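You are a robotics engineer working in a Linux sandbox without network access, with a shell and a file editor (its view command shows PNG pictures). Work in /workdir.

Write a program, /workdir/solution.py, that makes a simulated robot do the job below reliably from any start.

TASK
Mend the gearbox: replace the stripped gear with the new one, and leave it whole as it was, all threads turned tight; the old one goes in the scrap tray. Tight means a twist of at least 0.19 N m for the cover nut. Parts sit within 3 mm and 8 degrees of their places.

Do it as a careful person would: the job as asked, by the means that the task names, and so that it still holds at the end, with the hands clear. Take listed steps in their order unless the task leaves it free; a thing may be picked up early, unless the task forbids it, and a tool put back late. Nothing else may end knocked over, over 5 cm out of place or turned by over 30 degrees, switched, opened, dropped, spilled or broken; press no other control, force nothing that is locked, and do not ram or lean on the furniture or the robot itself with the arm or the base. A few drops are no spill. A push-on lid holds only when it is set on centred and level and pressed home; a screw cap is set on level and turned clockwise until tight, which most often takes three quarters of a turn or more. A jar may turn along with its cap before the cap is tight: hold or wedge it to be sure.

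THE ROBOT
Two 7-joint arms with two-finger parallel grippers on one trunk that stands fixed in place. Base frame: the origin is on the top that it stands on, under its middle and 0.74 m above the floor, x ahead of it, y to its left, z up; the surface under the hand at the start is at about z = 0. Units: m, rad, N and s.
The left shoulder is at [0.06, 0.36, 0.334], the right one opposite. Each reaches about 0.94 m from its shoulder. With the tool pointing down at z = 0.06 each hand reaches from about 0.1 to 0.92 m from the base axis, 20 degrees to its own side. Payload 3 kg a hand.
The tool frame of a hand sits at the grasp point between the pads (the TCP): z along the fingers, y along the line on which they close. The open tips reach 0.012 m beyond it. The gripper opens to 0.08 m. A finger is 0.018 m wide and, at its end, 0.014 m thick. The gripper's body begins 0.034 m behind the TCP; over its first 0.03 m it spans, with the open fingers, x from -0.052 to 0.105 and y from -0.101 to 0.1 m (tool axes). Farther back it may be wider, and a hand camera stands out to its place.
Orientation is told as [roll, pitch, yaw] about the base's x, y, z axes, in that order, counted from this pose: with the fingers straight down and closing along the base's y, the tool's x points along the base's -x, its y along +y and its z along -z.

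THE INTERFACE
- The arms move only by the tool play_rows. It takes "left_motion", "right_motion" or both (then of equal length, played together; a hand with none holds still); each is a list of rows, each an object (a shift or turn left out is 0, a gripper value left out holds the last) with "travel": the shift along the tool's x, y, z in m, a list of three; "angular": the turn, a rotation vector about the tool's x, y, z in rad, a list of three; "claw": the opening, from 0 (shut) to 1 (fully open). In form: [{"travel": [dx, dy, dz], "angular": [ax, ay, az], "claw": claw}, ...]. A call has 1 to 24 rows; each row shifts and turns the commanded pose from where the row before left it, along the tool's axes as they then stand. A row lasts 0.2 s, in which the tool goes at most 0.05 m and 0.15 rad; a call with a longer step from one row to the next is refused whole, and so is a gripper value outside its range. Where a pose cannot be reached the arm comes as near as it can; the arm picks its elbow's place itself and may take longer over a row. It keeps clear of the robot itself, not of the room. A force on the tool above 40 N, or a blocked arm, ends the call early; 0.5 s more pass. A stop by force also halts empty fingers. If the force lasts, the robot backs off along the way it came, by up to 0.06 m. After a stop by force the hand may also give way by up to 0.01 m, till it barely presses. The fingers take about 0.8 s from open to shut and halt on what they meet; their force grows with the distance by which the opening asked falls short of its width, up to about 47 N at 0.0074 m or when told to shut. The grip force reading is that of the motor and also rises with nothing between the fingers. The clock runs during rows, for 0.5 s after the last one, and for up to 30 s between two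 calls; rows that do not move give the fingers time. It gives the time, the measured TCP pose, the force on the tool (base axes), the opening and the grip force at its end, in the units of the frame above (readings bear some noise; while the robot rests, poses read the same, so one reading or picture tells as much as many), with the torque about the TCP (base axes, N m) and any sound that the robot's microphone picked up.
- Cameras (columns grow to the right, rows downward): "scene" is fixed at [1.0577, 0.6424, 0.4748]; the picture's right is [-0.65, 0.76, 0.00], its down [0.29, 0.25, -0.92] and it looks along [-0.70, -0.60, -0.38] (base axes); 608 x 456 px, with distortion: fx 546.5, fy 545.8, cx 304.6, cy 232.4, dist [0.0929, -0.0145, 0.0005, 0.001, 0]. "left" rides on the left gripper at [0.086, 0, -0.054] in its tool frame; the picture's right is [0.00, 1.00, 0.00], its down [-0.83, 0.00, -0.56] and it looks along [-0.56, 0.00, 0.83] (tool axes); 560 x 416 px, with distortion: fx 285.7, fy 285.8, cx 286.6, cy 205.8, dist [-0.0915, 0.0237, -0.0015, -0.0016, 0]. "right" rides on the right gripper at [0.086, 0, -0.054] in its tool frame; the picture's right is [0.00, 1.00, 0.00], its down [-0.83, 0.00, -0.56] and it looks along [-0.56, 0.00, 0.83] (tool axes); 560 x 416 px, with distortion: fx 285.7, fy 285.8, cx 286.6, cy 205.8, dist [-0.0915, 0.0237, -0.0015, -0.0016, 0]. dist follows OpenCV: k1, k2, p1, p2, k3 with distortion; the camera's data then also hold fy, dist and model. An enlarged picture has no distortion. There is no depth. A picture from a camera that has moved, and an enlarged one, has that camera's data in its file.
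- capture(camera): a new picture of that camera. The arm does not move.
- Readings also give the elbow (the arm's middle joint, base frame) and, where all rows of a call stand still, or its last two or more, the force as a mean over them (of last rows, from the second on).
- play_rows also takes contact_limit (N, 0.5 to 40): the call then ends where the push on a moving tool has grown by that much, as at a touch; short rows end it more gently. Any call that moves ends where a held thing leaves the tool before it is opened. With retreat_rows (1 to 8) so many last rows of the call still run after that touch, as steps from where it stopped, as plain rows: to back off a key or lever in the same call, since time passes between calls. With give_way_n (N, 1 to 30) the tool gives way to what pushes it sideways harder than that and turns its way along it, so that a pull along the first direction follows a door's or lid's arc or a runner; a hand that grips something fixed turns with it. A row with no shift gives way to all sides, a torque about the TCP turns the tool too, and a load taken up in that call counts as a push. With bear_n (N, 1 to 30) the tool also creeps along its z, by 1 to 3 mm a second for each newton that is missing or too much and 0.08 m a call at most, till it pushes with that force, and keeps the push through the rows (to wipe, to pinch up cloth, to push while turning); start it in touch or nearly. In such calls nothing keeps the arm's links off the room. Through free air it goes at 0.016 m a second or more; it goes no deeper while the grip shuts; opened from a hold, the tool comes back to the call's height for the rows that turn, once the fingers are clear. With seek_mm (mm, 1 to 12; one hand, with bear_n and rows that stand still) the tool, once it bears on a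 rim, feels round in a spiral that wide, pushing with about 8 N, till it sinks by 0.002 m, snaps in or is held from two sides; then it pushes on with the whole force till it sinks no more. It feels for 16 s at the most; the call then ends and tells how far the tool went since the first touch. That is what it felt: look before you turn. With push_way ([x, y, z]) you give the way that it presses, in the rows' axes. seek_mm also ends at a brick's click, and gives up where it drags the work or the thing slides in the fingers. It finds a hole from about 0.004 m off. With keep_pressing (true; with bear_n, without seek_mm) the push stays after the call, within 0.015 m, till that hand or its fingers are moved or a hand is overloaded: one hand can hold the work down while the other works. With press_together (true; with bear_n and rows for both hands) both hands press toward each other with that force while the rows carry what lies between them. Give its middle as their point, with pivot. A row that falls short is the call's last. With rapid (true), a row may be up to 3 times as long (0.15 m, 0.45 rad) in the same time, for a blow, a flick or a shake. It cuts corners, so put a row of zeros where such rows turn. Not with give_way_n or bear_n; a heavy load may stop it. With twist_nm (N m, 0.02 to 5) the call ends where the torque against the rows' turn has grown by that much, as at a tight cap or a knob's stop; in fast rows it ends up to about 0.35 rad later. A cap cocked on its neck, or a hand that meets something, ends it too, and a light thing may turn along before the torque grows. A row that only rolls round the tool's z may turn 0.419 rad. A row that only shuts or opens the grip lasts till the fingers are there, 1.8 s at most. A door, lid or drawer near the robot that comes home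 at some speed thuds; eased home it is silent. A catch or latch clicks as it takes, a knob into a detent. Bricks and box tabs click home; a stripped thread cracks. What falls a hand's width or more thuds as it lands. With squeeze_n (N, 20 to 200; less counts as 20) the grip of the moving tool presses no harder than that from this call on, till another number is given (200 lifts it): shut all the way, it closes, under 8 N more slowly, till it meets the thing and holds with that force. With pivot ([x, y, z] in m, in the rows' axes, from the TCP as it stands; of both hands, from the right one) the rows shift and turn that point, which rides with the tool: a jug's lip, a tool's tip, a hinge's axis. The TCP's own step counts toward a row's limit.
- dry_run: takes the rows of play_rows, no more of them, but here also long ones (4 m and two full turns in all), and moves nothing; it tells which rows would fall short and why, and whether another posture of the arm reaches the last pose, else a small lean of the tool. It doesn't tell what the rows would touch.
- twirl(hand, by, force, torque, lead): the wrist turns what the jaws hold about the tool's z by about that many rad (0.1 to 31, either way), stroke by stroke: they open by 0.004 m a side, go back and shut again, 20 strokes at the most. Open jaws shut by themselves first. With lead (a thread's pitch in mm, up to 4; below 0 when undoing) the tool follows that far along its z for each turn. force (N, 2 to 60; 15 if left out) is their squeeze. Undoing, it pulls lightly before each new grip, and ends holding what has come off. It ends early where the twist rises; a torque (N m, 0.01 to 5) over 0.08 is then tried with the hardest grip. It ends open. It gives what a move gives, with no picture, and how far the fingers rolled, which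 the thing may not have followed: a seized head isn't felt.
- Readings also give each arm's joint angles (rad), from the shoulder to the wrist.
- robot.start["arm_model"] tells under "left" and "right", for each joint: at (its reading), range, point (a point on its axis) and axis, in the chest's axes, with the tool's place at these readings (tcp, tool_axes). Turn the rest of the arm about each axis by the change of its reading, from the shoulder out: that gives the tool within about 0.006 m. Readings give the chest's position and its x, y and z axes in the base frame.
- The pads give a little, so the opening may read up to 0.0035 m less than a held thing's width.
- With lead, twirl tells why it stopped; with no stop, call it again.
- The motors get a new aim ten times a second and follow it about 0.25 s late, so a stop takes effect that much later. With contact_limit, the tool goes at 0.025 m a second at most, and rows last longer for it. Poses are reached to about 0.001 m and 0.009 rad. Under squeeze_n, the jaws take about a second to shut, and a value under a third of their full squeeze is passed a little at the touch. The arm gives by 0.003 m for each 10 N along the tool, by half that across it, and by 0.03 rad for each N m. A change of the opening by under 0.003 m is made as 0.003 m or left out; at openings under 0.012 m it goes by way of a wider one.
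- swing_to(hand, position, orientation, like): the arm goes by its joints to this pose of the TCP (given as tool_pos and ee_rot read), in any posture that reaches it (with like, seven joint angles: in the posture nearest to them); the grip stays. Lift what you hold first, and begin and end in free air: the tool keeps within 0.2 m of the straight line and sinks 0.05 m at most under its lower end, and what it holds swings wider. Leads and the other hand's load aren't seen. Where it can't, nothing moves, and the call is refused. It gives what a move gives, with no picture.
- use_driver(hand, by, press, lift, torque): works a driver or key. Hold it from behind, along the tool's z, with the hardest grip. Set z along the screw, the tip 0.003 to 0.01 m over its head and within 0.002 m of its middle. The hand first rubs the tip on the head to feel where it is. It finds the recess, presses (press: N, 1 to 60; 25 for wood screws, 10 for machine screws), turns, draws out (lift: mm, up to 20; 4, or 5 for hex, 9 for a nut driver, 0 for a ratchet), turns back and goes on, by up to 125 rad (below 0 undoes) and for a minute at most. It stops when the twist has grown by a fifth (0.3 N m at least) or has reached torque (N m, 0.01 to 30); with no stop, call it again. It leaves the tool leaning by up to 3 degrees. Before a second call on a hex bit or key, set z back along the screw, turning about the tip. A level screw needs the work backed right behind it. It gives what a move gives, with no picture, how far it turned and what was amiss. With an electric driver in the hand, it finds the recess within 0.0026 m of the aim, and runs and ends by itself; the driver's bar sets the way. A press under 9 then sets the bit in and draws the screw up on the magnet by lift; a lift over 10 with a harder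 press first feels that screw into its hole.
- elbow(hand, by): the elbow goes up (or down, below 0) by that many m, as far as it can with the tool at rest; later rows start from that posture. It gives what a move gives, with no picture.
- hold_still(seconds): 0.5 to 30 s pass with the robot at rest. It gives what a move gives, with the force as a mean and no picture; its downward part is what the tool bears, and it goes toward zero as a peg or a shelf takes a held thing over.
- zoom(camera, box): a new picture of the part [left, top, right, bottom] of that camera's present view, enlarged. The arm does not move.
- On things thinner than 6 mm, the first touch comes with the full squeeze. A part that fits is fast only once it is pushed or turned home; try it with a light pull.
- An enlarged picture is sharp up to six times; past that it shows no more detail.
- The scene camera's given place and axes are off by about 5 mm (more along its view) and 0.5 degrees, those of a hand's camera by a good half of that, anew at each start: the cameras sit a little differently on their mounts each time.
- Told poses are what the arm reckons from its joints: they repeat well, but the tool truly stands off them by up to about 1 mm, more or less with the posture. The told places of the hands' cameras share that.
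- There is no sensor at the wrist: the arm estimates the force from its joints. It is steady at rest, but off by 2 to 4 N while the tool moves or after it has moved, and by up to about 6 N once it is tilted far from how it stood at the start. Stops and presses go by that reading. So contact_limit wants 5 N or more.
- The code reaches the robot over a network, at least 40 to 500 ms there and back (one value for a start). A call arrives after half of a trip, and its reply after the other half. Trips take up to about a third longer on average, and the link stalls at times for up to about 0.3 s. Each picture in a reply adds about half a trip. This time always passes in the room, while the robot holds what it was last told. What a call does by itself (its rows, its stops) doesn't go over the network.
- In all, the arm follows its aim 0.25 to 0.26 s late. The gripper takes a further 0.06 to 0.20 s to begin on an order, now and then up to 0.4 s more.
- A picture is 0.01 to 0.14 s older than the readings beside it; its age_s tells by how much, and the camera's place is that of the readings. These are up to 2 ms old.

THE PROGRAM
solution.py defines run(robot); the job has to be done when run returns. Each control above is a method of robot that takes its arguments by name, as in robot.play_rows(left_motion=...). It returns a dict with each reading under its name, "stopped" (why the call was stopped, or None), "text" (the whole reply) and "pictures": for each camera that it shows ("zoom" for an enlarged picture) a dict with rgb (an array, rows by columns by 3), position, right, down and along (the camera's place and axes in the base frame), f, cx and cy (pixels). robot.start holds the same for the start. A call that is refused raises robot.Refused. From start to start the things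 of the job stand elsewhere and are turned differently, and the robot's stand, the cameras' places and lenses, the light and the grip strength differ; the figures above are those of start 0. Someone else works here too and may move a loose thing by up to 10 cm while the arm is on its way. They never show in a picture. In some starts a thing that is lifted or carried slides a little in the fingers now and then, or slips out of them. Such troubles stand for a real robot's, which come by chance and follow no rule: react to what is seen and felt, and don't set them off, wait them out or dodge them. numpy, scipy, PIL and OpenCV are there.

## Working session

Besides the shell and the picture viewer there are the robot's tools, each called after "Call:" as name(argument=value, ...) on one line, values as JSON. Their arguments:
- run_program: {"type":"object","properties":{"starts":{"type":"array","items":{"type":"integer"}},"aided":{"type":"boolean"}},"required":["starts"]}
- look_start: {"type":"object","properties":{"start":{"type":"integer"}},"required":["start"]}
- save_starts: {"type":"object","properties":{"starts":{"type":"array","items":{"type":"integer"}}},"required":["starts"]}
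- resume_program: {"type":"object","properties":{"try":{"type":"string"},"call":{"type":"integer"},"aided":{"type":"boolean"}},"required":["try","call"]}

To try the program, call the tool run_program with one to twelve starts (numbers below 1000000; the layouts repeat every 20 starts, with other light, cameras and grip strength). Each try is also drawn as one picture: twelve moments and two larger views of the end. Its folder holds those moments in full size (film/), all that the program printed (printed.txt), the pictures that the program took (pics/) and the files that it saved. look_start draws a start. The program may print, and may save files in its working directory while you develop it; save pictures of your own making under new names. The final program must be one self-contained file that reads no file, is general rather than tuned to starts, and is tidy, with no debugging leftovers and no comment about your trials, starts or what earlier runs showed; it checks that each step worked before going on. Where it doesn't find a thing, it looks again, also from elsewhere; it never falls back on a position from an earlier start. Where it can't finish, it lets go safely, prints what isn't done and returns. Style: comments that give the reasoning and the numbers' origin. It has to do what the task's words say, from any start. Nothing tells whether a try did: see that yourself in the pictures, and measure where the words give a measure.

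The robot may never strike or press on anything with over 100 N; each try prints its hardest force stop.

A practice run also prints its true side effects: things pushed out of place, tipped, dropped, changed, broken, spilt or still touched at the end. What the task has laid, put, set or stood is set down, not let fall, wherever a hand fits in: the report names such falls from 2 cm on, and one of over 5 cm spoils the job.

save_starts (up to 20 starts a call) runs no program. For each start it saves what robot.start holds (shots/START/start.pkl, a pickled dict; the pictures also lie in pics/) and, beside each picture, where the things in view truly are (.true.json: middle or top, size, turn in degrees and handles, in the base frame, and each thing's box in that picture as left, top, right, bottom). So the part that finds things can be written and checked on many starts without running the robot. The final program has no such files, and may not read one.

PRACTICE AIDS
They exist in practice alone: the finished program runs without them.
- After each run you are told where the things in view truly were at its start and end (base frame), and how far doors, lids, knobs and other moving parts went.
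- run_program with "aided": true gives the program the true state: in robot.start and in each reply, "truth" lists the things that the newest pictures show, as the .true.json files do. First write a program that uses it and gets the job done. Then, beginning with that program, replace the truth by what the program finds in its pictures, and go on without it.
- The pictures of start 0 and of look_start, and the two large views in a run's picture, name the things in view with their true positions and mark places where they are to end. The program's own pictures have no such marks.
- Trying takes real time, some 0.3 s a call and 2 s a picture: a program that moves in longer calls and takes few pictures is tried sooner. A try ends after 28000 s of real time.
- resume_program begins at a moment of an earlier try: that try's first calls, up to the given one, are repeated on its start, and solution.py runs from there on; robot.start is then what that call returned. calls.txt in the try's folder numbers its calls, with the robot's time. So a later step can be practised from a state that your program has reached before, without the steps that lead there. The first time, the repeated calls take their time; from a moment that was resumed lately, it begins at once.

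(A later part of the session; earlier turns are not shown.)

```bash
cd /workdir && cat src/10_geom.py src/20_shapes.py src/30_parts.py
```

```text
import contextlib
import copy
import itertools
import math

import cv2
import numpy as np
from scipy.optimize import least_squares
from scipy.spatial import KDTree
from scipy.spatial.transform import Rotation

MM = 0.001
UP = np.array([0.0, 0.0, 1.0])
TOOL_DOWN = np.diag([-1.0, 1.0, -1.0])      # the tool's axes at roll = pitch = yaw = 0


# --------------------------------------------------------------------------------------
# Poses: 4 x 4 matrices, in metres
# --------------------------------------------------------------------------------------

def pose(p=(0, 0, 0), R=None):
    T = np.eye(4)
    T[:3, 3] = p
    if R is not None:
        T[:3, :3] = R
    return T


def spin(vector):
    return Rotation.from_rotvec(vector).as_matrix()


def about_z(angle):
    return spin([0, 0, angle])


def turn_vector(R):
    return Rotation.from_matrix(R).as_rotvec()


def inverse(T):
    return pose(-T[:3, :3].T @ T[:3, 3], T[:3, :3].T)


def carry(T, points):
    return np.asarray(points, float) @ T[:3, :3].T + T[:3, 3]


def shifted(T, by):
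    return pose(T[:3, 3] + by, T[:3, :3])


def backed(T, by):
    return T @ pose([0, 0, -by])


def alike(a, b, distance, angle):
    off = inverse(a) @ b
    return np.linalg.norm(off[:3, 3]) < distance and np.linalg.norm(turn_vector(off[:3, :3])) < angle


def at_level(outline, z):
    return np.c_[outline, np.full(len(outline), z)]


def unit(v):
    return v / np.maximum(np.linalg.norm(v, axis=-1, keepdims=True), 1e-12)


def wrap(angle, period=2 * math.pi):
    return (angle + period / 2) % period - period / 2


def heading(T):
    return math.atan2(T[1, 0], T[0, 0])


def lean(T):
    """Angle between a part's axis and the vertical."""
    return math.acos(min(1.0, max(-1.0, T[2, 2])))


def shortest_turn(a, b):
    """The least rotation that takes the direction a to b."""
    axis = np.cross(a, b)
    if np.linalg.norm(axis) < 1e-9 and a @ b < 0:
        return spin(math.pi * unit(np.cross(a, [0.6, 0.8, 0.0])))
    return spin(unit(axis) * math.atan2(np.linalg.norm(axis), a @ b))


def crossing(lines):
    """The point nearest to these lines, each given by two points."""
    across = [np.eye(3) - np.outer(unit(b - a), unit(b - a)) for a, b in lines]
    return np.linalg.lstsq(sum(across), sum(M @ a for M, (a, _) in zip(across, lines)), rcond=None)[0]


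# --------------------------------------------------------------------------------------
# Shapes: every part is a stack of upright prisms. Sizes are in mm.
# --------------------------------------------------------------------------------------

def circle(r, x=0.0, y=0.0):
    a = np.linspace(0, 2 * math.pi, 48, endpoint=False)
    return np.c_[x + r * np.cos(a), y + r * np.sin(a)]


def slab(length, width, corner, x=0.0, y=0.0):
    """Outline of a rectangle with rounded corners."""
    points = []
    for k, (sx, sy) in enumerate([(1, 1), (-1, 1), (-1, -1), (1, -1)]):
        a = (k + np.linspace(0, 1, 9)) * math.pi / 2
        points.append(np.c_[x + sx * (length / 2 - corner) + corner * np.cos(a),
                            y + sy * (width / 2 - corner) + corner * np.sin(a)])
    return np.vstack(points)


def cog(teeth, profile):
    """Outline of a toothed wheel, one tooth along x. profile: (radius, half width), root to tip."""
    flank = [(r, math.asin(half / r)) for r, half in profile]
    tooth = [(r, -a) for r, a in flank] + flank[::-1]
    return np.array([(r * math.cos(a + 2 * math.pi * k / teeth), r * math.sin(a + 2 * math.pi * k / teeth))
                     for k in range(teeth) for r, a in tooth])


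def along_outline(outline, spacing):
    """Evenly spaced points on a closed outline, and its direction at each."""
    sides = np.roll(outline, -1, axis=0) - outline
    lengths = np.linalg.norm(sides, axis=1)
    ends = np.cumsum(lengths)
    count = max(8, round(ends[-1] / spacing))
    s = (np.arange(count) + 0.5) * ends[-1] / count
    k = np.searchsorted(ends, s)
    way = unit(sides[k])
    return outline[k] + way * (s - ends[k] + lengths[k])[:, None], way


class Prism:
    """An outline drawn up from z0 to z1. rims: which of its rims ('t'op, 'b'ottom) and
    'u'pright flanks show as clean edges; holes: (outline, z) of openings in its faces,
    which one can see into if it is hollow."""
    CELL = 0.25 * MM

    def __init__(self, outline, z0, z1, spacing=2.0, rims="tbu", holes=(), hollow=False):
        self.outline, self.z0, self.z1 = outline * MM, z0 * MM, z1 * MM
        self.rims, self.holes = rims, holes
        self.low, self.high = self.outline.min(0) - MM, self.outline.max(0) + MM
        self.filled = np.zeros(np.ceil((self.high - self.low) / self.CELL).astype(int)[::-1] + 1, np.uint8)
        walls = [outline] + [hole for hole, _ in holes if hollow]
        cv2.fillPoly(self.filled, [np.round((wall * MM - self.low) / self.CELL).astype(np.int32) for wall in walls], 1)
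        # An edge point is tested for being hidden from a spot 0.5 mm outside the solid.
        edges = [np.zeros((0, 9))]
        loops = [(outline, z1, 1, 1)] * ("t" in rims) + [(outline, z0, -1, 1)] * ("b" in rims)
        loops += [(hole, z, 1 if z > z0 else -1, 0) for hole, z in holes]
        for loop, z, face, outer in loops:
            p, way = along_outline(loop, spacing if outer else min(spacing, 1.0))
            p, way = at_level(p, z), at_level(way, 0)
            clear = np.cross(way, UP) * 0.5 * outer + UP * (0.3 if outer and face < 0 else 0.3 * face)
            clear[:, 2] += (z1 if face > 0 else z0) - z
            edges.append(np.c_[p * MM, way, (p + clear) * MM])
        self.edges = np.vstack(edges)
        self.heights = np.linspace(z0, z1, max(2, round((z1 - z0) / spacing)) + 2)[1:-1] * MM

    def surface(self):
        """Points all over the prism, too close together for a fingertip to pass between them."""
        ring = along_outline(cv2.convexHull(self.outline.astype(np.float32))[:, 0], 3 * MM)[0]
        face = np.argwhere(self.filled[::16, ::16])[:, ::-1] * 16 * self.CELL + self.low
        levels = np.linspace(self.z0, self.z1, math.ceil((self.z1 - self.z0) / (4 * MM)) + 1)
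        return np.vstack([at_level(ring, z) for z in levels] + [at_level(face, self.z0), at_level(face, self.z1)])

    def edges_from(self, eye):
        """Rows of point, direction and test spot; the flanks' contours depend on the eye."""
        if "u" not in self.rims:
            return self.edges
        sides = np.roll(self.outline, -1, axis=0) - self.outline
        outward = unit(np.c_[sides[:, 1], -sides[:, 0]])
        facing = ((eye[:2] - self.outline) * outward).sum(1) > 0
        before = np.roll(outward, 1, axis=0)
        convex = before[:, 0] * outward[:, 1] - before[:, 1] * outward[:, 0] > 0
        k = np.nonzero((facing != np.roll(facing, 1)) & convex)[0]
        p = np.c_[np.repeat(self.outline[k], len(self.heights), 0), np.tile(self.heights, len(k))]
        out = np.c_[np.repeat(unit(outward + before)[k], len(self.heights), 0), np.zeros(len(p))]
        return np.vstack([self.edges, np.c_[p, np.tile(UP, (len(p), 1)), p + out * 0.5 * MM]])

    def hides(self, spots, eye):
        """Which of the sight lines from the spots to the eye pass through the prism."""
        ray = eye - spots
        ray[np.abs(ray) < 1e-9] = 1e-9
        a, b = (np.r_[self.low, self.z0] - spots) / ray, (np.r_[self.high, self.z1] - spots) / ray
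        enter, leave = np.maximum(np.minimum(a, b).max(1), 0), np.minimum(np.maximum(a, b).min(1), 1)
        hidden = np.zeros(len(spots), bool)
        k = np.nonzero(enter < leave)[0]
        t = enter[k, None] + (leave - enter)[k, None] * np.linspace(0.02, 0.98, 14)
        cells = np.round((spots[k, None, :2] + t[..., None] * ray[k, None, :2] - self.low) / self.CELL).astype(int)
        hidden[k] = self.filled[cells[..., 1], cells[..., 0]].any(1)
        return hidden


class Body:
    """A shape (a list of prisms) at a pose."""

    def __init__(self, shape, T):
        self.shape, self.T = shape, T

    def hides(self, spots, eye):
        back = inverse(self.T)
        spots, eye = carry(back, spots), carry(back, eye)
        return np.any([prism.hides(spots, eye) for prism in self.shape], axis=0)


# --------------------------------------------------------------------------------------
# The kit. Sizes come from close-up pictures of it. The frame's x points to the motor's end.
# --------------------------------------------------------------------------------------

TABLE, BOARD = 0.0, 11 * MM                 # heights of the mat and of the kit's board on it
STUDS = (-74.1, 74.1)                       # places along the frame
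OUTPUT_SHAFT, MIDDLE_SHAFT, MOTOR_SHAFT = -27.0, 9.35, 44.0
PINION_TEETH = 10
PINION = cog(PINION_TEETH, [(7.74, 1.45), (9.4, 1.29), (10.4, 1.06), (11.67, 0.45)])
MIDDLE_WHEEL = cog(24, [(21.66, 1.45), (23.4, 1.37), (24.5, 1.08), (25.72, 0.41)])
OUTPUT_WHEEL = cog(26, [(23.61, 1.38), (25.4, 1.29), (26.5, 1.03), (27.67, 0.40)])
KNOB = cog(12, [(11.45, 2.9), (12.05, 2.1), (12.45, 1.0)])

FRAME = [Prism(slab(200, 100, 10), 0, 10, 3), Prism(slab(168.3, 64.5, 1), 44.9, 46.4, 3),
         Prism(circle(6, MIDDLE_SHAFT), 46.4, 49.3, 1.5, "tu"), Prism(circle(6, OUTPUT_SHAFT), 46.4, 58.5, 1.5, "tu"),
         Prism(circle(2.95, MIDDLE_SHAFT), 49.3, 88, 1.5, "u"), Prism(circle(2.95, OUTPUT_SHAFT), 58.5, 88, 1.5, "u"),
         Prism(circle(11, MOTOR_SHAFT), 49, 57.5, rims="")]
for stud in STUDS:
    FRAME += [Prism(slab(15.5, 43.6, 2, stud), 10, 44.9, 3, "u"), Prism(slab(20, 43.9, 2, stud), 46.4, 82.7, 3, "tu"),
              Prism(slab(16, 39.9, 0.1, stud), 82.7, 84.7, 3, "t"), Prism(circle(3, stud), 84.7, 98, 1.5, "u")]
COVER = [Prism(slab(168, 43.8, 5), 0, 5, 2, "tb", [(circle(4.45, x), z) for x in STUDS for z in (0, 5)]
               + [(circle(4.3, x), 0) for x in (OUTPUT_SHAFT, MIDDLE_SHAFT)]),
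         Prism(slab(59.5, 22.2, 8, -8.6), 5, 18.3, 3, "tu", [(circle(3.15, x), 18) for x in (OUTPUT_SHAFT, MIDDLE_SHAFT)])]
NUT = [Prism(circle(7.35), 0, 10.8, 1, "bu", [(circle(4), 0)]), Prism(KNOB, 10.8, 23.8, 1, "tbu", [(circle(4.3), 23.8)])]
MIDDLE_GEAR = [Prism(MIDDLE_WHEEL, 0, 7.6, 1, "tbu", [(circle(4), 0)]), Prism(circle(11), 7.6, 18, rims=""),
               Prism(circle(7.15), 18, 33.4, 1, "tu", [(circle(3.3), 33.4)])]
OUTPUT_GEAR = [Prism(OUTPUT_WHEEL, 0, 7.7, 1, "tbu", [(circle(4), 0)]), Prism(circle(10.5), 7.7, 23.9, 1, "tu", [(circle(3.35), 23.9)])]
TRAY = [Prism(slab(120, 100, 1), 0, 26.3, 3, "tbu", [(slab(112, 92, 0.3), 26.3)], hollow=True)]
MOTOR_PINION = [Prism(PINION, 49, 57.5, 0.8, "t")]
MIDDLE_PINION = [Prism(PINION, 7.6, 18, 0.8, "t")]

DECK = BOARD + 45 * MM                      # the floor under the gears; there is open space below it
OVER_STUDS = BOARD + 107 * MM               # 9 mm over the studs' tips

# Seats: where the foot of each part sits in the frame.
NUT_SEATS = [pose([x * MM, 0, 91 * MM]) for x in STUDS]
COVER_SEAT = pose([0, 0, 85 * MM])
OUTPUT_SEAT = pose([OUTPUT_SHAFT * MM, 0, 59.5 * MM])
MIDDLE_SEAT = pose([MIDDLE_SHAFT * MM, 0, 50 * MM])


def plain(prism, x=0.0, z=0.0):
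    """The prism with its teeth or lobes evened out, as it looks from afar; moved by x and z."""
    outline, radii = prism.outline / MM, np.linalg.norm(prism.outline, axis=1) / MM
    if radii.min() > 0.8 * radii.max() and len(radii) > 60:
        outline = circle(radii.mean())
    return Prism(outline + [x, 0], prism.z0 / MM + z, prism.z1 / MM + z, 3, prism.rims,
                 [(hole + [x, 0], height + z) for hole, height in prism.holes])


# Colours, as the shares of red, green and blue.
GREY, RED, BLUE = (0.333, 0.333, 0.333), (0.6, 0.235, 0.165), (0.17, 0.32, 0.51)
BROWN, YELLOW, BRASS = (0.47, 0.325, 0.205), (0.47, 0.39, 0.14), (0.47, 0.37, 0.16)


def turned(span, pitch=0, roll=0):
    """Orientations 5 degrees apart about the vertical."""
    return [Rotation.from_euler("xyz", [roll, pitch, a], degrees=True).as_matrix() for a in range(0, span, 5)]


# The orientations of a round part, about 20 degrees apart.
ANY_WAY = [about_z(side) @ spin([0, tilt, 0]) for tilt in np.radians(range(0, 181, 18))
           for side in np.linspace(0, 2 * math.pi, 1 + round(16 * abs(math.sin(tilt)) ** 0.6), endpoint=False)]


class Part(Body):
    """A thing of the job. rests: the ways in which it may lie; teeth: how often it repeats round its axis;
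    grip: where the TCP takes it; width: how wide it is there; coloured: the least share of its picture
    that has its colour; enough: the least match that counts as seeing it."""

    def __init__(self, name, shape, colour, rests, teeth=0, grip=(0, 0, 0), width=0.0, coloured=0.25, enough=0.5):
        super().__init__(shape, None)
        self.name, self.colour, self.rests, self.teeth = name, np.array(colour), rests, teeth
        self.grip, self.width, self.coloured, self.enough = np.array(grip) * MM, width * MM, coloured, enough
        self.corners = np.vstack([at_level(along_outline(p.outline, 4 * MM)[0], z) for p in shape for z in (p.z0, p.z1)])
        self.surface = np.vstack([prism.surface() for prism in shape])
        self.middle = np.array([0, 0, self.corners[:, 2].max() / 2])
        self.radius = np.linalg.norm(self.corners - self.middle, axis=1).max()

    def centre(self):
        return carry(self.T, self.middle)

    def lowest(self, T=None):
        return carry(self.T if T is None else T, self.corners)[:, 2].min()


# The TCP's height on each part leaves 2 mm or more between the fingertips and what is below them.
def nut(name):
    return Part(name, NUT, GREY, ANY_WAY, 12, (0, 0, 19), 24.6)


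def middle_gear(name, colour, teeth_left=1.0):
    return Part(name, MIDDLE_GEAR, colour, ANY_WAY, 24, (0, 0, 32.5), 14.0, enough=0.5 * teeth_left)


def output_gear():
    return Part("output gear", OUTPUT_GEAR, BLUE, ANY_WAY, 26, (0, 0, 22.5), 20.5)


def cover():
    # It is held by its boss, over its centre of mass, so that it hangs level.
    askew = [(0, 0), (12, 0), (-12, 0), (30, 0), (-30, 0), (0, 20), (0, -20), (0, 180)]
    rests = [R for pitch, roll in askew for R in turned(360, pitch, roll)]
    return Part("cover", COVER, GREY, rests, 0, (-4, 0, 20), 21.9, enough=0.45)


# Many of the frame's edges are red on red, so less of it is borne out than of the small parts.
def frame():
    return Part("frame", FRAME, RED, [], enough=0.4)


def gearbox(fitted):
    """The frame and the (part, seat) pairs in it, as one thing."""
    shape = FRAME + [plain(prism, seat[0, 3] / MM, seat[2, 3] / MM) for part, seat in fitted for prism in part.shape]
    # From above, the cover and the base plate leave only strips of the red frame in sight.
    return Part("gearbox", shape, RED, turned(360), coloured=0.03, enough=0.4)


def tray():
    return Part("scrap tray", TRAY, YELLOW, turned(180))


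def hand_shape(opening):
    """The fingers and the gripper's body, as prisms along the tool's x (see HAND_AXES)."""
    w = opening / MM / 2
    finger = np.array([(-2.5, 13), (15, 13), (17, -8), (42, -36), (42, -45), (8, -45), (8, -22), (-2.5, -11)])
    return [Prism((finger + [w, 0]) * [side, 1], -11, 11, rims="") for side in (1, -1)] \
        + [Prism(slab(202, 37, 1, 0, -51.5), -52, 31, rims="")]


HAND_AXES = pose(R=[[0, 0, 1], [1, 0, 0], [0, 1, 0]])
```

```bash
cd /workdir && cat src/40_vision.py src/45_find.py
```

```text
# --------------------------------------------------------------------------------------
# Seeing: the edges of a shape are drawn onto the edges in the pictures
# --------------------------------------------------------------------------------------

# The hand camera in the tool frame as the maker gives it (columns: right, down, along).
MOUNT = pose([0.086, 0, -0.054], np.array([[0, 1, 0], [-0.8269, 0, -0.5623], [-0.5623, 0, 0.8269]]).T)
MOUNT[:3, :3] = spin(turn_vector(MOUNT[:3, :3]))


class View:
    """A picture freed of distortion. T is the camera's pose in the base frame."""

    def __init__(self, picture):
        self.T = pose(picture["position"], spin(turn_vector(
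            np.array([picture["right"], picture["down"], picture["along"]]).T)))
        self.f = np.array([picture["f"], picture.get("fy", picture["f"])])
        self.centre = np.array([picture["cx"], picture["cy"]])
        self.tool = self.T @ inverse(MOUNT)
        self.masks = []                         # the hand, which only hides things
        self.cast = np.ones(3)                  # how the camera renders grey
        rgb = np.ascontiguousarray(picture["rgb"])
        valid = (rgb.max(2) > 0).astype(np.uint8) * 255           # an enlargement may have a black margin
        valid = cv2.morphologyEx(valid, cv2.MORPH_CLOSE, np.ones((1, 151), np.uint8)) \
            & cv2.morphologyEx(valid, cv2.MORPH_CLOSE, np.ones((151, 1), np.uint8))
        if picture.get("dist") is not None:
            K = np.array([[self.f[0], 0, self.centre[0]], [0, self.f[1], self.centre[1]], [0, 0, 1]])
            maps = cv2.initUndistortRectifyMap(K, np.array(picture["dist"], float), None, K,
                                               rgb.shape[1::-1], cv2.CV_32FC1)
            rgb, valid = cv2.remap(rgb, *maps, cv2.INTER_CUBIC), cv2.remap(valid, *maps, cv2.INTER_LINEAR)
        self.take(rgb, valid)

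    def take(self, rgb, valid):
        self.rgb, self.size = rgb, np.array(rgb.shape[1::-1])
        self.valid = cv2.erode(valid, np.ones((7, 7), np.uint8), borderValue=0) == 255
        # The square root evens out the contrast between lit parts and those in the hand's shadow.
        self.tone = cv2.GaussianBlur(np.sqrt(rgb.astype(np.float32) + 6), (0, 0), 0.9)

    def shrunk(self, by):
        """The same view with fewer pixels."""
        small, size = copy.copy(self), np.round(self.size * min(by, 1)).astype(int)
        small.f, small.centre = self.f * size / self.size, (self.centre + 0.5) * size / self.size - 0.5
        small.take(*(cv2.resize(image, tuple(size), interpolation=cv2.INTER_AREA)
                     for image in (self.rgb, self.valid.astype(np.uint8) * 255)))
        return small

    def colours(self):
        return cv2.GaussianBlur(self.rgb, (0, 0), 1) / self.cast

    def pixel(self, points):
        q = carry(inverse(self.T), points)
        return q[..., :2] / np.maximum(q[..., 2:], 1e-3) * self.f + self.centre

    def scale(self, point):
        """Pixels to the metre at a point."""
        return self.f[0] / max(carry(inverse(self.T), point)[2], 0.02)

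    def at_height(self, point, z):
        """Where the sight line through a point meets the height z."""
        ray = point - self.T[:3, 3]
        return self.T[:3, 3] + ray * (z - self.T[2, 3]) / min(ray[2], -1e-3)

    def shows(self, points, bodies=()):
        """Which points lie in the picture, hidden neither by the hand nor by these bodies."""
        k = np.round(np.clip(self.pixel(points), 0, self.size - 1)).astype(int)
        seen = self.valid[k[:, 1], k[:, 0]] & (carry(inverse(self.T), points)[:, 2] > 0.02)
        for body in [*bodies, *self.masks]:
            k = np.nonzero(seen)[0]
            seen[k] = ~body.hides(points[k], self.T[:3, 3])
        return seen

    def sample(self, image, points, bodies=()):
        """The image's pixels at those of the points that the view shows."""
        column, row = np.round(self.pixel(points[self.shows(points, bodies)])).astype(int).T
        return image[row, column]

    def edges(self, body, others=()):
        """The edge points of a body that this view can see, and their directions (base frame)."""
        eye = carry(inverse(body.T), self.T[:3, 3])
        rows = np.vstack([prism.edges_from(eye) for prism in body.shape])
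        rows = rows[self.shows(carry(body.T, rows[:, 6:]), [body, *others])]
        return carry(body.T, rows[:, :3]), rows[:, 3:6] @ body.T[:3, :3].T

    def across(self, points, ways):
        """Pixels of edge points, and the directions across the edges there."""
        px = self.pixel(points)
        way = unit(self.pixel(points + ways * 1e-4) - px)
        return px, np.c_[-way[:, 1], way[:, 0]]

    def nearest_edges(self, px, normals, reach):
        """For each pixel: how far along its normal the likeliest edge lies, and how clear that is (0 to 1)."""
        steps = np.arange(-math.ceil(reach) - 2, math.ceil(reach) + 2.1, 0.5)
        line = px[:, None] + steps[:, None] * normals[:, None]
        side = np.c_[normals[:, 1], -normals[:, 0]][:, None]
        a, b, c = (cv2.remap(self.tone, (line + k * side).astype(np.float32), None, cv2.INTER_LINEAR,
                             borderMode=cv2.BORDER_REPLICATE) for k in (-1, 0, 1))
        profile = (a + b + c) / 3
        slope = np.linalg.norm(profile[:, 2:] - profile[:, :-2], axis=2)
        slant = np.linalg.norm(c - a, axis=2)[:, 1:-1] / 2          # an edge that runs another way
        left, middle, right = slope[:, :-2], slope[:, 1:-1], slope[:, 2:]
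        steps = steps[2:-2]
        # Grain alone gives slopes of about 0.1 in these units.
        clear = middle ** 2 / (middle ** 2 + 0.25 ** 2) * (middle > 1.3 * slant[:, 1:-1])
        merit = clear * middle ** 0.3 * np.exp(-(steps / reach) ** 2) * ((middle >= left) & (middle > right))
        k, rows = merit.argmax(1), np.arange(len(px))
        low, peak, high = left[rows, k], middle[rows, k], right[rows, k]
        offset = steps[k] + 0.25 * np.clip((high - low) / np.maximum(2 * peak - low - high, 1e-6), -1, 1)
        return offset, clear[rows, k] * (merit[rows, k] > 0)


CLEAR = 0.6                         # a match that leaves no doubt
FREE = np.eye(6)                    # shifts along x, y, z, then turns about them
FLAT = FREE[:, [0, 1, 5]]           # a thing that stands on a level surface of known height
LEVEL = FREE[:, [0, 1, 2, 5]]
SPIN = FREE[:, [5]]


def pixel_rates(view, points, normals):
    """Pixels along each normal for a metre's shift of its point (base axes)."""
    q = carry(inverse(view.T), points)
    n = normals * view.f
    return np.c_[n, -(n * q[:, :2]).sum(1) / q[:, 2]] / q[:, 2:] @ view.T[:3, :3].T


def twisted(T, step):
    return pose(T[:3, 3] + step[:3], spin(step[3:]) @ T[:3, :3])


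def edge_gaps(view, points, ways, reach):
    """Pixels and normals of edge points, their gaps (px) to the edges seen within reach (m),
    and weights that drop the strays."""
    px, normals = view.across(points, ways)
    reach = min(max(reach * view.scale(points.mean(0)), 1.5), 30)
    gap, clear = view.nearest_edges(px, normals, reach)
    return px, normals, gap, clear / (1 + (gap / (0.45 * reach)) ** 2) ** 2


def agreement(view, points, ways):
    """Per edge point: whether the picture has an edge within 0.35 mm (1 px at least), from 0 to 1."""
    near = max(0.35 * MM * view.scale(points.mean(0)), 1.0)
    gap, clear = view.nearest_edges(*view.across(points, ways), 2 * near)
    return clear * np.exp(-0.5 * (gap / near) ** 2)


def match(views, body, others=()):
    """The share of the body's visible edges that the pictures bear out, in the direction where it is
    least: some straight line in the room mustn't pass for a part. A true pose gives 0.6 to 0.85,
    a wrong one seldom over 0.4; a body that is nearly all hidden gives little."""
    borne_out, expected = np.zeros((2, 2)), 1e-6 * np.eye(2)
    for view in views:
        points, ways = view.edges(body, others)
        if len(points):
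            normals = view.across(points, ways)[1]
            borne_out += normals.T @ (normals * agreement(view, points, ways)[:, None])
            expected += normals.T @ normals
    visible = np.trace(expected) / sum(len(prism.edges) for prism in body.shape)
    return float(np.linalg.eigvals(np.linalg.solve(expected, borne_out)).real.min() * min(visible / 0.2, 1))


def fit(views, body, freedom=FREE, reach=2 * MM, others=()):
    """Moves the body, within its freedom, till its edges lie on those in the views.
    The search narrows from reach to half a millimetre. Returns the match."""
    for width in np.geomspace(reach, 0.5 * MM, 4):
        seen = [(v, carry(inverse(body.T), p), w @ body.T[:3, :3])
                for v in views for p, w in [v.edges(body, others)] if len(p) > 8]
        for _ in range(3 if seen else 0):
            # A weak pull towards no change (1 px for 3 mm or 0.1 rad) tames what the edges leave open.
            H, g = np.diag([1 / (3 * MM)] * 3 + [10] * 3) ** 2, np.zeros(6)
            for view, own, ways in seen:
                points = carry(body.T, own)
                _, normals, gap, weight = edge_gaps(view, points, ways @ body.T[:3, :3].T, width)
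                rate = pixel_rates(view, points, normals)
                J = np.c_[rate, np.cross(points - body.T[:3, 3], rate)]
                H, g = H + J.T @ (J * weight[:, None]), g + J.T @ (gap * weight)
            body.T = twisted(body.T, freedom @ np.linalg.solve(freedom.T @ H @ freedom, freedom.T @ g))
    return match(views, body, others)


def best_of(found):
    """Of these (match, pose), the best."""
    return max(found, key=lambda f: f[0])


def refine(views, part, T, freedom, reach, others, shakes=16):
    """The part's best match near T, and its pose. Teeth and lobes are tried in four phases,
    and a fit that is not clearly right is shaken, since it may have caught on the wrong edges."""
    best, dice = (-1.0, T), np.random.default_rng(0)
    phases = 4 if part.teeth else 1
    for k in range(phases + shakes):
        start = T
        if k >= phases:
            if best[0] > 0.66:
                break
            shake = freedom @ freedom.T @ dice.normal(0, [reach] * 3 + [1.5 * reach / part.radius] * 3)
            start = twisted(best[1], shake - np.r_[np.cross(shake[3:], best[1][:3, :3] @ part.middle), 0, 0, 0])
        body = Body(part.shape, start @ pose(R=about_z(k % 4 * math.pi / 2 / part.teeth if part.teeth else 0.0)))
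        score = fit(views, body, freedom, reach, others)
        if score > best[0]:
            best = score, body.T
    return best


def calibrate(views, poses, body):
    """The camera's true mount, from views of one body that stands level at a known height.
    poses are the body's poses as fitted in each view alone. Sets the views' and the body's pose."""
    height, x = body.T[2, 3], np.r_[np.zeros(6), body.T[:2, 3], heading(body.T)]
    for reach in (1.0 * MM, 0.7 * MM, 0.5 * MM):
        sightings = []
        for view, T in zip(views, poses):
            points, ways = view.edges(Body(body.shape, T))
            px, normals, gap, weight = edge_gaps(view, points, ways, reach)
            # The points of a view share the error of the arm's pose, so together they count as six of 0.2 mm.
            weight = np.sqrt(6 * weight / (weight.sum() + 1)) / (0.2 * MM * view.scale(T[:3, 3]))
            sightings.append((view, carry(inverse(T), points), px + gap[:, None] * normals, normals, weight))

        def misfit(x):
            body.T = pose([x[6], x[7], height], about_z(x[8]))
            for view in views:
                view.T = view.tool @ twisted(MOUNT, x[:6])
            gaps = [((view.pixel(carry(body.T, own)) - px) * normals).sum(1) * weight
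                    for view, own, px, normals, weight in sightings]
            return np.concatenate(gaps + [x[:3] / (3 * MM), x[3:6] / 0.005])    # how far mounts are said to be off

        x = least_squares(misfit, x, x_scale=MM).x
        misfit(x)
        poses = [body.T] * len(views)
    return twisted(MOUNT, x[:6])


# --------------------------------------------------------------------------------------
# Finding: colour says where to look, the edges say whether the part is there
# --------------------------------------------------------------------------------------

CELL = 3 * MM
BENCH = np.stack(np.meshgrid(np.arange(0.05, 1.0, CELL), np.arange(-0.14, 0.55, CELL), indexing="ij"), -1)


def likeness(rgb, colour):
    """How near each pixel comes to a colour, from 0 to 1. Strong colours vary more than grey does,
    and the hue of a dark pixel is mostly grain and stray light."""
    total = (rgb + 1.0).sum(-1)
    spread = (0.035 + 0.25 * np.linalg.norm(colour - GREY)) ** 2 + (5 / total) ** 2
    return np.exp(-(((rgb + 1.0) / total[..., None] - colour) ** 2).sum(-1) / spread)


def on_bench(view, image, height, others):
    """An image laid out on the level BENCH grid at that height; 0 where the view doesn't show the grid."""
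    points = np.dstack([BENCH, np.full(BENCH.shape[:2], height)])
    laid = cv2.remap(image.astype(np.float32), view.pixel(points).astype(np.float32), None, cv2.INTER_LINEAR)
    return laid * view.shows(points.reshape(-1, 3), others).reshape(laid.shape)


def looks_like(view, part):
    """Per pixel, a sign of the part. A nut has nearly the board's hue, but it is
    0.3 to 0.6 times as light, and shows its brass insert when it lies on something dark."""
    colours = view.colours()
    if part.shape is not NUT:
        return likeness(colours, part.colour)
    light = colours.sum(2) / np.median(colours.sum(2)[view.valid])
    return np.clip((0.75 - light) / 0.35, 0, 1) + 2 * likeness(colours, np.array(BRASS)) ** 2


def likely_spots(view, part, floor, others, count, chance=1.0):
    """The places where the part, lying on that floor, would best explain the picture, as (strength,
    place, floor). chance weighs the places on the BENCH grid."""
    height, size = floor + part.middle[2], min(part.radius, 0.05) / CELL
    signs = on_bench(view, looks_like(view, part), height, others)
    peaks = (cv2.GaussianBlur(signs, (0, 0), 0.5 * size) - cv2.GaussianBlur(signs, (0, 0), 1.5 * size)) * chance
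    spots = []
    while len(spots) < count and peaks.max() > 0.01:
        best = BENCH.reshape(-1, 2)[peaks.argmax()]
        spots.append((peaks.max(), np.r_[best, height], floor))
        peaks[np.linalg.norm(BENCH - best, axis=2) < 1.3 * size * CELL] = 0
    return spots


def edge_ways(view, blur):
    """Per pixel, the doubled angle of the edges within about blur (px), as a vector of length 0 to 1.
    Clutter of all directions cancels out in it, and a row of teeth looks the same in any phase."""
    slope = (cv2.Sobel(view.tone, cv2.CV_32F, 1, 0) + 1j * cv2.Sobel(view.tone, cv2.CV_32F, 0, 1)) / 8
    ways = (slope ** 2).sum(2) / ((np.abs(slope) ** 2).sum(2) + 0.2 ** 2) * view.valid
    return cv2.GaussianBlur(np.dstack([ways.real, ways.imag]).astype(np.float32), (0, 0), blur)


def slide(view, ways, body, span, others):
    """Shifts the body, level and by up to span, to where its edges run like the picture's.
    Returns how well they do there."""
    points, directions = view.edges(body, others)
    if len(points) < 20:
        return 0.0
    normals = view.across(points, directions)[1]
    steps = np.linspace(-span, span, 2 * math.ceil(min(span / MM, 14)) + 1)
    shifts = np.stack(np.meshgrid(steps, steps, 0.0), -1).reshape(-1, 3)
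    q = (carry(inverse(view.T), points) + (shifts @ view.T[:3, :3])[:, None]).astype(np.float32)
    px = q[..., :2] / q[..., 2:] * view.f.astype(np.float32) + view.centre.astype(np.float32)
    merit = (cv2.remap(ways, px, None, cv2.INTER_LINEAR).view(np.complex64)[..., 0]
             @ (normals[:, 0] - 1j * normals[:, 1]) ** 2).real
    body.T = shifted(body.T, shifts[merit.argmax()])
    return merit.max() / (len(points) + 0.25 * sum(len(prism.edges) for prism in body.shape))


def has_colour(view, part, T):
    """Whether the picture has enough of the part's colour where the part would be at T."""
    within = np.zeros(view.valid.shape, np.uint8)
    cv2.fillConvexPoly(within, cv2.convexHull(view.pixel(carry(T, part.corners)).clip(-2000, 2000).astype(np.int32)), 1)
    right = likeness(view.colours()[(within > 0) & view.valid], part.colour) > 0.3
    return right.sum() > part.coloured * len(right)


def find(view, part, spot, floor, others, rests=None):
    """Tries every way in which the part may rest on that floor near the spot.
    Returns the best match and its pose."""
    # The ways are tried in steps, so the larger the part, the coarser the picture has to be.
    grain = 0.4 * MM + part.radius / 100
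    coarse = view.shrunk(1 / (view.scale(spot) * grain))
    ways, tries = edge_ways(coarse, 1.5 * grain * coarse.scale(spot)), []
    for R in part.rests if rests is None else rests:
        height = floor - ((part.corners - part.middle) @ R.T)[:, 2].min()
        body = Body(part.shape, pose(view.at_height(spot, height) - R @ part.middle, R))
        tries.append((slide(coarse, ways, body, 0.45 * part.radius + 6 * MM, others), body))
    # What is hidden changes as a body slides, so the best ones slide once more.
    tries = [(slide(coarse, ways, body, 0.15 * part.radius, others), body)
             for _, body in sorted(tries, key=lambda t: -t[0])[:12]]
    found = [refine([coarse], part, body.T, FREE, 4 * grain, others, shakes=0)
             for _, body in sorted(tries, key=lambda t: -t[0])[:6]]
    found = [refine([view], part, T, FREE, 2 * MM, others, shakes=0) for _, T in sorted(found, key=lambda f: -f[0])[:3]]
    score, T = refine([view], part, best_of(found)[1], FREE, 2 * MM, others)
    in_sight = view.shows(carry(T, part.corners), others).mean()
    return score * min(in_sight / 0.6, 1) * has_colour(view, part, T), T


def tooth_phase(views, shape, T, others):
    """The match and pose of a pinion that stands at T and is turned by an unknown angle."""
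    tries = []
    for angle in np.linspace(0, 2 * math.pi / PINION_TEETH, 6, endpoint=False):
        body = Body(shape, T @ pose(R=about_z(angle)))
        tries.append((fit(views, body, SPIN, 1.2 * MM, others), body.T))
    return best_of(tries)
```

```bash
cd /workdir && cat src/50_arm.py
```

```text
# --------------------------------------------------------------------------------------
# The arms
# --------------------------------------------------------------------------------------

class Trouble(Exception):
    """The job can't go on."""


class Slipped(Exception):
    """The part has left the fingers."""


# From the arm's model: the left shoulder, and the last joint's range (-3.65 to 2.08) less 0.2.
# The rest of the circle can be reached too, but only with the elbow swung out.
SHOULDER = np.array([0.06, 0.36, 0.334])
WRIST_LOW, WRIST_HIGH = -3.45, 1.88
WRIST_RADIUS = 0.065
MOST_TILT = math.radians(55)
CARRY = 0.165           # TCP height at which the longest held part clears the studs by 2 cm
HOVER = 0.045           # this far back from a grip, the part is in the middle of the hand's picture
PLAY = 16 * MM          # the fingers open by this much more than a part's width
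EMPTY = 6.5 * MM        # an opening that is less than any grip, and more than a bare shaft
SQUEEZE = 40            # N; holds every part, and all of them are rigid
TOUCH = 6               # N; just over what the force reading drifts by in a move
SLOW, CREEP = 0.02, 2 * MM      # steps of a row; at CREEP the late stop adds only some 8 N to a touch


def facing(T):
    """The bearing of a tool pose from the left shoulder."""
    return math.atan2(T[1, 3] - SHOULDER[1], T[0, 3] - SHOULDER[0])


def tool_down(p, yaw):
    return pose(p, about_z(yaw) @ TOOL_DOWN)


def usual_grasps(part, T):
    """The tool poses that take a part at T from above its head, as it must be held for fitting."""
    return [T @ tool_down(part.grip, math.radians(yaw)) for yaw in range(0, 360, 15 if part.teeth else 180)]


def with_wrist(p, angle):
    """The tool straight down at p, with the last joint at that angle."""
    return tool_down(p, facing(pose(p)) + angle)


def plumb(T):
    """The tool pose T, turned to point straight down."""
    return pose(T[:3, 3], shortest_turn(T[:3, 2], -UP) @ T[:3, :3])


def tilt(T):
    return math.pi - lean(T)


def wrist_angle(T):
    """What the last joint reads with the elbow up and the tool at T, pointing more or less down."""
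    middle = (WRIST_LOW + WRIST_HIGH) / 2
    return middle + wrap(heading(plumb(T)) + math.pi - facing(T) - middle)


def wrist_point(T):
    """The wrist lies 0.207 m behind the TCP and 0.088 m off the tool's axis, on the shoulder's side."""
    behind = backed(T, 0.207)[:3, 3]
    inward = SHOULDER - behind
    return behind + 0.088 * unit(inward - inward @ T[:3, 2] * T[:3, 2])


def in_reach(T):
    """The elbow's range lets the wrist be 0.20 to 0.72 m from the shoulder."""
    return 0.22 < np.linalg.norm(wrist_point(T) - SHOULDER) < 0.705


def eased(T):
    """T, leant towards or away from the shoulder by as little as brings it into reach."""
    across = about_z(facing(T))[:, 1]
    leant = (pose(T[:3, 3], spin(across * math.radians(d)) @ T[:3, :3]) for d in sorted(range(-36, 37, 2), key=abs))
    return next(filter(in_reach, leant), T)


def hand_boxes(opening):
    """The low and high corners of boxes round the hand's half with y > 0, measured in the scene camera's
    pictures. All but the finger's two have 4 mm to spare."""
    w = opening / MM / 2
    return MM * np.array([
        [(-9, w, -10), (9, w + 14, 12)],            # fingertip
        [(-11, w + 3, -34), (11, w + 28, -10)],     # knuckle
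        [(-25, 0, -55), (25, 105, -30)],            # body
        [(-30, 0, -100), (30, 108, -51)],
        [(-57, 0, -88), (0, 21, -35)],              # box on its back
        [(0, 0, -104), (79, 11, -60)],              # camera's bracket
        [(65, 0, -92), (112, 20, -42)],             # camera
        [(-64, 0, -260), (64, 64, -96)]]).swapaxes(0, 1)


def clearance(T, opening, points):
    """The least distance, up to 2 cm, from the hand at T to these points."""
    low, high = hand_boxes(opening)
    q = carry(inverse(T), points)
    q[:, 1] = np.abs(q[:, 1])
    q = q[((q > low.min(0) - 0.02) & (q < high.max(0) + 0.02)).all(1)]
    gaps = np.maximum(np.maximum(low[:, None] - q, q - high[:, None]), 0)
    return math.sqrt((gaps ** 2).sum(2).min(initial=0.02 ** 2))


def off_floor(T, opening, floor):
    """Whether the fingers stay 2 mm over that floor, and the rest of the hand over the board."""
    low, high = hand_boxes(opening)
    low[:, 1] = -high[:, 1]
    heights = T[2, 3] + np.minimum(low * T[2, :3], high * T[2, :3]).sum(1)
    return heights[:2].min() > floor + 2 * MM and heights[2:].min() > BOARD + MM


def room(T, opening, obstacles, floor):
    """The clearance on the last of the way to the tool pose T; 0 if the hand can't get there."""
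    # A few of the points are enough to rule most poses out.
    if not (off_floor(T, opening, floor) and clearance(T, opening, obstacles[::23]) > 0
            and in_reach(T) and in_reach(backed(T, HOVER))):
        return 0.0
    wrist = wrist_point(T)
    at_wrist = min(np.linalg.norm(obstacles - wrist, axis=1).min(), wrist[2] - BOARD) - WRIST_RADIUS
    return min(at_wrist, *(clearance(backed(T, by), opening, obstacles) for by in (0, HOVER / 2, HOVER)))


def pinches(part):
    """Grips with the pads upright, for a part that can't be taken in the usual way, as (cost, tool pose,
    width). They serve to fetch it out of a corner and to turn it towards upright, which the cost measures."""
    points, axis = carry(part.T, part.surface), part.T[:3, 2]
    targets = [carry(part.T, [0, 0, (prism.z0 + prism.z1) / 2]) for prism in part.shape]
    targets.append(points[points[:, 2] > points[:, 2].max() - 2 * MM].mean(0) - 8 * MM * UP)
    bearing = math.atan2(axis[1], axis[0]) if part.teeth else heading(part.T)
    # Over the board, the hand can lean by 30 degrees with its camera down and by 45 with it up.
    dips = [TOOL_DOWN @ spin([0, dip, 0]) for dip in np.radians([-30, -25, -15, 0, 15, 25, 35, 40, 45, 50])]
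    for target, yaw, dip in itertools.product(targets, np.radians(range(0, 360, 10)), dips):
        T = pose(target, about_z(bearing + yaw) @ dip)
        left = math.acos(min(1, max(R[2] @ T[:3, :3].T @ axis for R in dips[:-1])))     # the lean when put down
        q = carry(inverse(T), points)
        for x, z in itertools.product(MM * np.array([0, -5, 5]), MM * np.array([0, -4, -8, -11])):
            inside = np.minimum(9 * MM - np.abs(q[:, 0] - x), 11 * MM - np.abs(q[:, 2] - z - MM))
            y, firm = q[inside > 0, 1], q[inside > 2 * MM, 1]           # what lies between the pads
            if len(firm) > 12 and np.ptp(y) < 0.064:
                shift = pose([x, (y.min() + y.max()) / 2, z])
                if clearance(shift, np.ptp(y) + 5 * MM, q) > MM:
                    # Pads that touch only with their edges make the part turn, or squeeze it out.
                    edgy = max(0, (np.ptp(y) - np.ptp(firm)) / MM - 0.6)
                    yield 12 * left + 8 * min(edgy, 2) + (abs(x) - z) / 0.01, T @ shift, np.ptp(y)


class Arm:
    """One arm with its gripper and camera. at is the measured pose of the TCP, aim the commanded one."""

    def __init__(self, robot, side):
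        self.robot, self.side = robot, side
        self.held, self.in_hand = None, None        # the part in the fingers, and its pose in the tool frame
        self.mount, self.cast = MOUNT, np.ones(3)
        self.lens = robot.start["pictures"][side]
        self.read(robot.start)
        self.aim = self.at

    def read(self, reply):
        readings = {name: reply[f"{self.side}_{name}"] for name in
                    ("tool_pos", "ee_rot", "force", "wrist_torque", "gripper_width", "joint angles")}
        self.at = pose(readings["tool_pos"], Rotation.from_euler("xyz", readings["ee_rot"]).as_matrix() @ TOOL_DOWN)
        self.load = np.array([readings["force"][2], readings["wrist_torque"][2]])
        self.opening, self.wrist = readings["gripper_width"], readings["joint angles"][6]
        if self.held:
            self.held.T = self.at @ self.in_hand

    def play(self, rows, **options):
        """Plays the rows. Returns whether they were stopped."""
        stopped, start = False, self.at
        while rows and not stopped:
            reply = self.robot.play_rows(**{f"{self.side}_motion": rows[:24]}, **options)
            self.read(reply)
            rows, stopped = rows[24:], bool(reply["stopped"])
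        if stopped:
            # The next rows count from where the tool got to. Fingers that have lost a part shut meanwhile.
            self.read(self.robot.play_rows(**{f"{self.side}_motion": [{}] * 3}))
            self.aim = self.at
        if self.held and self.opening < EMPTY:
            self.held.T = shifted(self.held.T, (start - self.at)[:3, 3] / 2)    # it fell somewhere on the way
            self.held = None
            raise Slipped
        return stopped

    def row(self, goal):
        """One row from the aim to the goal. Shifts count in whole tenths of a millimetre,
        so the aim keeps track of the rounding and the next row makes up for it."""
        step = inverse(self.aim) @ goal
        travel, angular = step[:3, 3].round(4), turn_vector(step[:3, :3]).round(3)
        self.aim = self.aim @ pose(travel, spin(angular))
        return {"travel": travel.tolist(), "angular": angular.tolist()}

    def rows_to(self, goal, step):
        """Rows along a straight line to the goal. The wrist turns the way that
        its range allows, but doesn't go the long way round for a small change."""
        start = self.aim
        swing = turn_vector(shortest_turn(start[:3, 2], goal[:3, 2]))
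        roll = heading(inverse(pose(R=spin(swing) @ start[:3, :3])) @ goal)
        change = wrist_angle(goal) - self.wrist - wrap(wrist_angle(start) - self.wrist)
        change = wrap(change) if abs(wrap(change)) < 0.3 else change
        self.wrist += change
        expected = facing(start) - facing(goal) - change
        roll = expected + wrap(roll - expected)
        shift = goal[:3, 3] - start[:3, 3]
        count = max(1, math.ceil(np.linalg.norm(shift) / step), math.ceil(math.hypot(*swing, roll) / 0.14))
        return [self.row(pose(start[:3, 3] + s * shift, spin(s * swing) @ start[:3, :3] @ about_z(s * roll)))
                for s in np.linspace(0, 1, count + 1)[1:]]

    def go(self, *goals, step=0.035, opening=None):
        """Moves through free air by way of the goals, and checks that the tool has arrived."""
        for _ in range(3):
            # Still rows keep the corners square, and let the arm settle before its pose is read.
            rows = [row for goal in goals for row in self.rows_to(goal, step) + [{}]] + [{}]
            if opening is not None and not self.held:
                rows[0]["claw"] = min(opening / 0.08, 1.0)
            if self.play(rows):
                raise Trouble("the arm has met something on its way")
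            if alike(self.aim, self.at, 2 * MM, 0.03):
                off = inverse(self.aim) @ self.at
                # Each move ends some 0.3 mm off at random, so only half of what is seen counts as drift.
                self.aim = self.aim @ pose(off[:3, 3] / 2, spin(turn_vector(off[:3, :3]) / 2))
                return
            self.aim, goals = self.at, goals[-1:]
        raise Trouble("the arm can't get to a place")

    def lifted(self, T):
        """T, raised till the hand and what it holds are above everything on the bench."""
        rise = max(CARRY - T[2, 3], OVER_STUDS + 0.01 - self.held.lowest(T @ self.in_hand) if self.held else 0, 0)
        return eased(shifted(T, rise * UP))

    def travel(self, goal, opening=None):
        """Goes up, across with the tool pointing down, and down to the goal."""
        way = [self.aim]
        if np.linalg.norm((goal - self.aim)[:2, 3]) > 0.015 or abs(wrist_angle(goal) - wrist_angle(self.aim)) > 0.3:
            for T in map(self.lifted, (self.aim, plumb(self.aim), plumb(goal), goal)):
                if not alike(T, way[-1], 3 * MM, 0.1) and not alike(T, goal, 3 * MM, 0.1):
                    way.append(T)
        self.go(*way[1:], goal, opening=opening)

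    def feel(self, goal, step=CREEP, limit=TOUCH):
        """Moves towards the goal till the tool touches something. Returns whether it did."""
        return self.play(self.rows_to(goal, step) + [{}], contact_limit=limit)

    def seek(self):
        """Feels round on a rim for the hole in it, and sinks in."""
        self.play([{}] * 5, bear_n=8, seek_mm=4)
        self.aim = self.at

    def roll(self, angle, sink=0.0, rate=0.4, about=(0, 0, 0), **options):
        """Turns the tool about its own axis, or about one beside that, at rate (rad a row)
        while it advances by sink. Returns whether it was stopped."""
        axis, shares = self.aim @ pose(about), np.linspace(0, 1, math.ceil(abs(angle) / rate) + 1)[1:]
        goals = [axis @ pose([0, 0, s * sink], about_z(s * angle)) @ inverse(pose(about)) for s in shares]
        return self.play([self.row(goal) for goal in goals], **options)

    def shut(self, squeeze=SQUEEZE):
        self.play([{"claw": 0.0}], squeeze_n=squeeze)

    def open(self, opening):
        self.held = None
        self.play([{"claw": min(opening / 0.08, 1.0)}])

    def hold(self, part):
        self.held, self.in_hand = part, inverse(self.at) @ part.T

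    def unload(self, opening):
        """Opens the fingers. Returns the upward force and the twist that they bore till then.
        These readings have a zero that shifts with each move of the arm, but not with the fingers'."""
        loaded = self.load
        self.open(opening)
        return loaded - self.load

    def look(self, points=None):
        """A view from the hand's camera, enlarged round these points if there are any."""
        size, box = np.array(self.lens["rgb"].shape[1::-1]), None
        if points is not None:
            q = carry(inverse(self.at @ self.mount), points)
            ray = (q[:, :2] / np.maximum(q[:, 2:], 0.02)).clip(-1.2, 1.2)
            ray *= 1 + self.lens["dist"][0] * (ray ** 2).sum(1, keepdims=True)
            px = (ray * self.lens["f"] + [self.lens["cx"], self.lens["cy"]]).clip(0, size)
            share = max(1.15 * (np.ptp(px, axis=0) / size).max(), 1 / 6)     # past six times there is no more detail
            corner = ((px.min(0) + px.max(0) - share * size) / 2).clip(0, size * (1 - share))
            box = np.r_[corner, corner + share * size].astype(int).tolist() if share < 0.9 else None
        reply = self.robot.zoom(camera=self.side, box=box) if box else self.robot.capture(camera=self.side)
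        view = View(reply["pictures"]["zoom" if box else self.side])
        # The picture's axes give the tool's turn more finely than the readings do.
        view.tool = pose(self.at[:3, 3], view.tool[:3, :3])
        view.T, view.cast = view.tool @ self.mount, self.cast
        view.masks = [Body(hand_shape(self.opening), view.tool @ HAND_AXES)]
        return view
```

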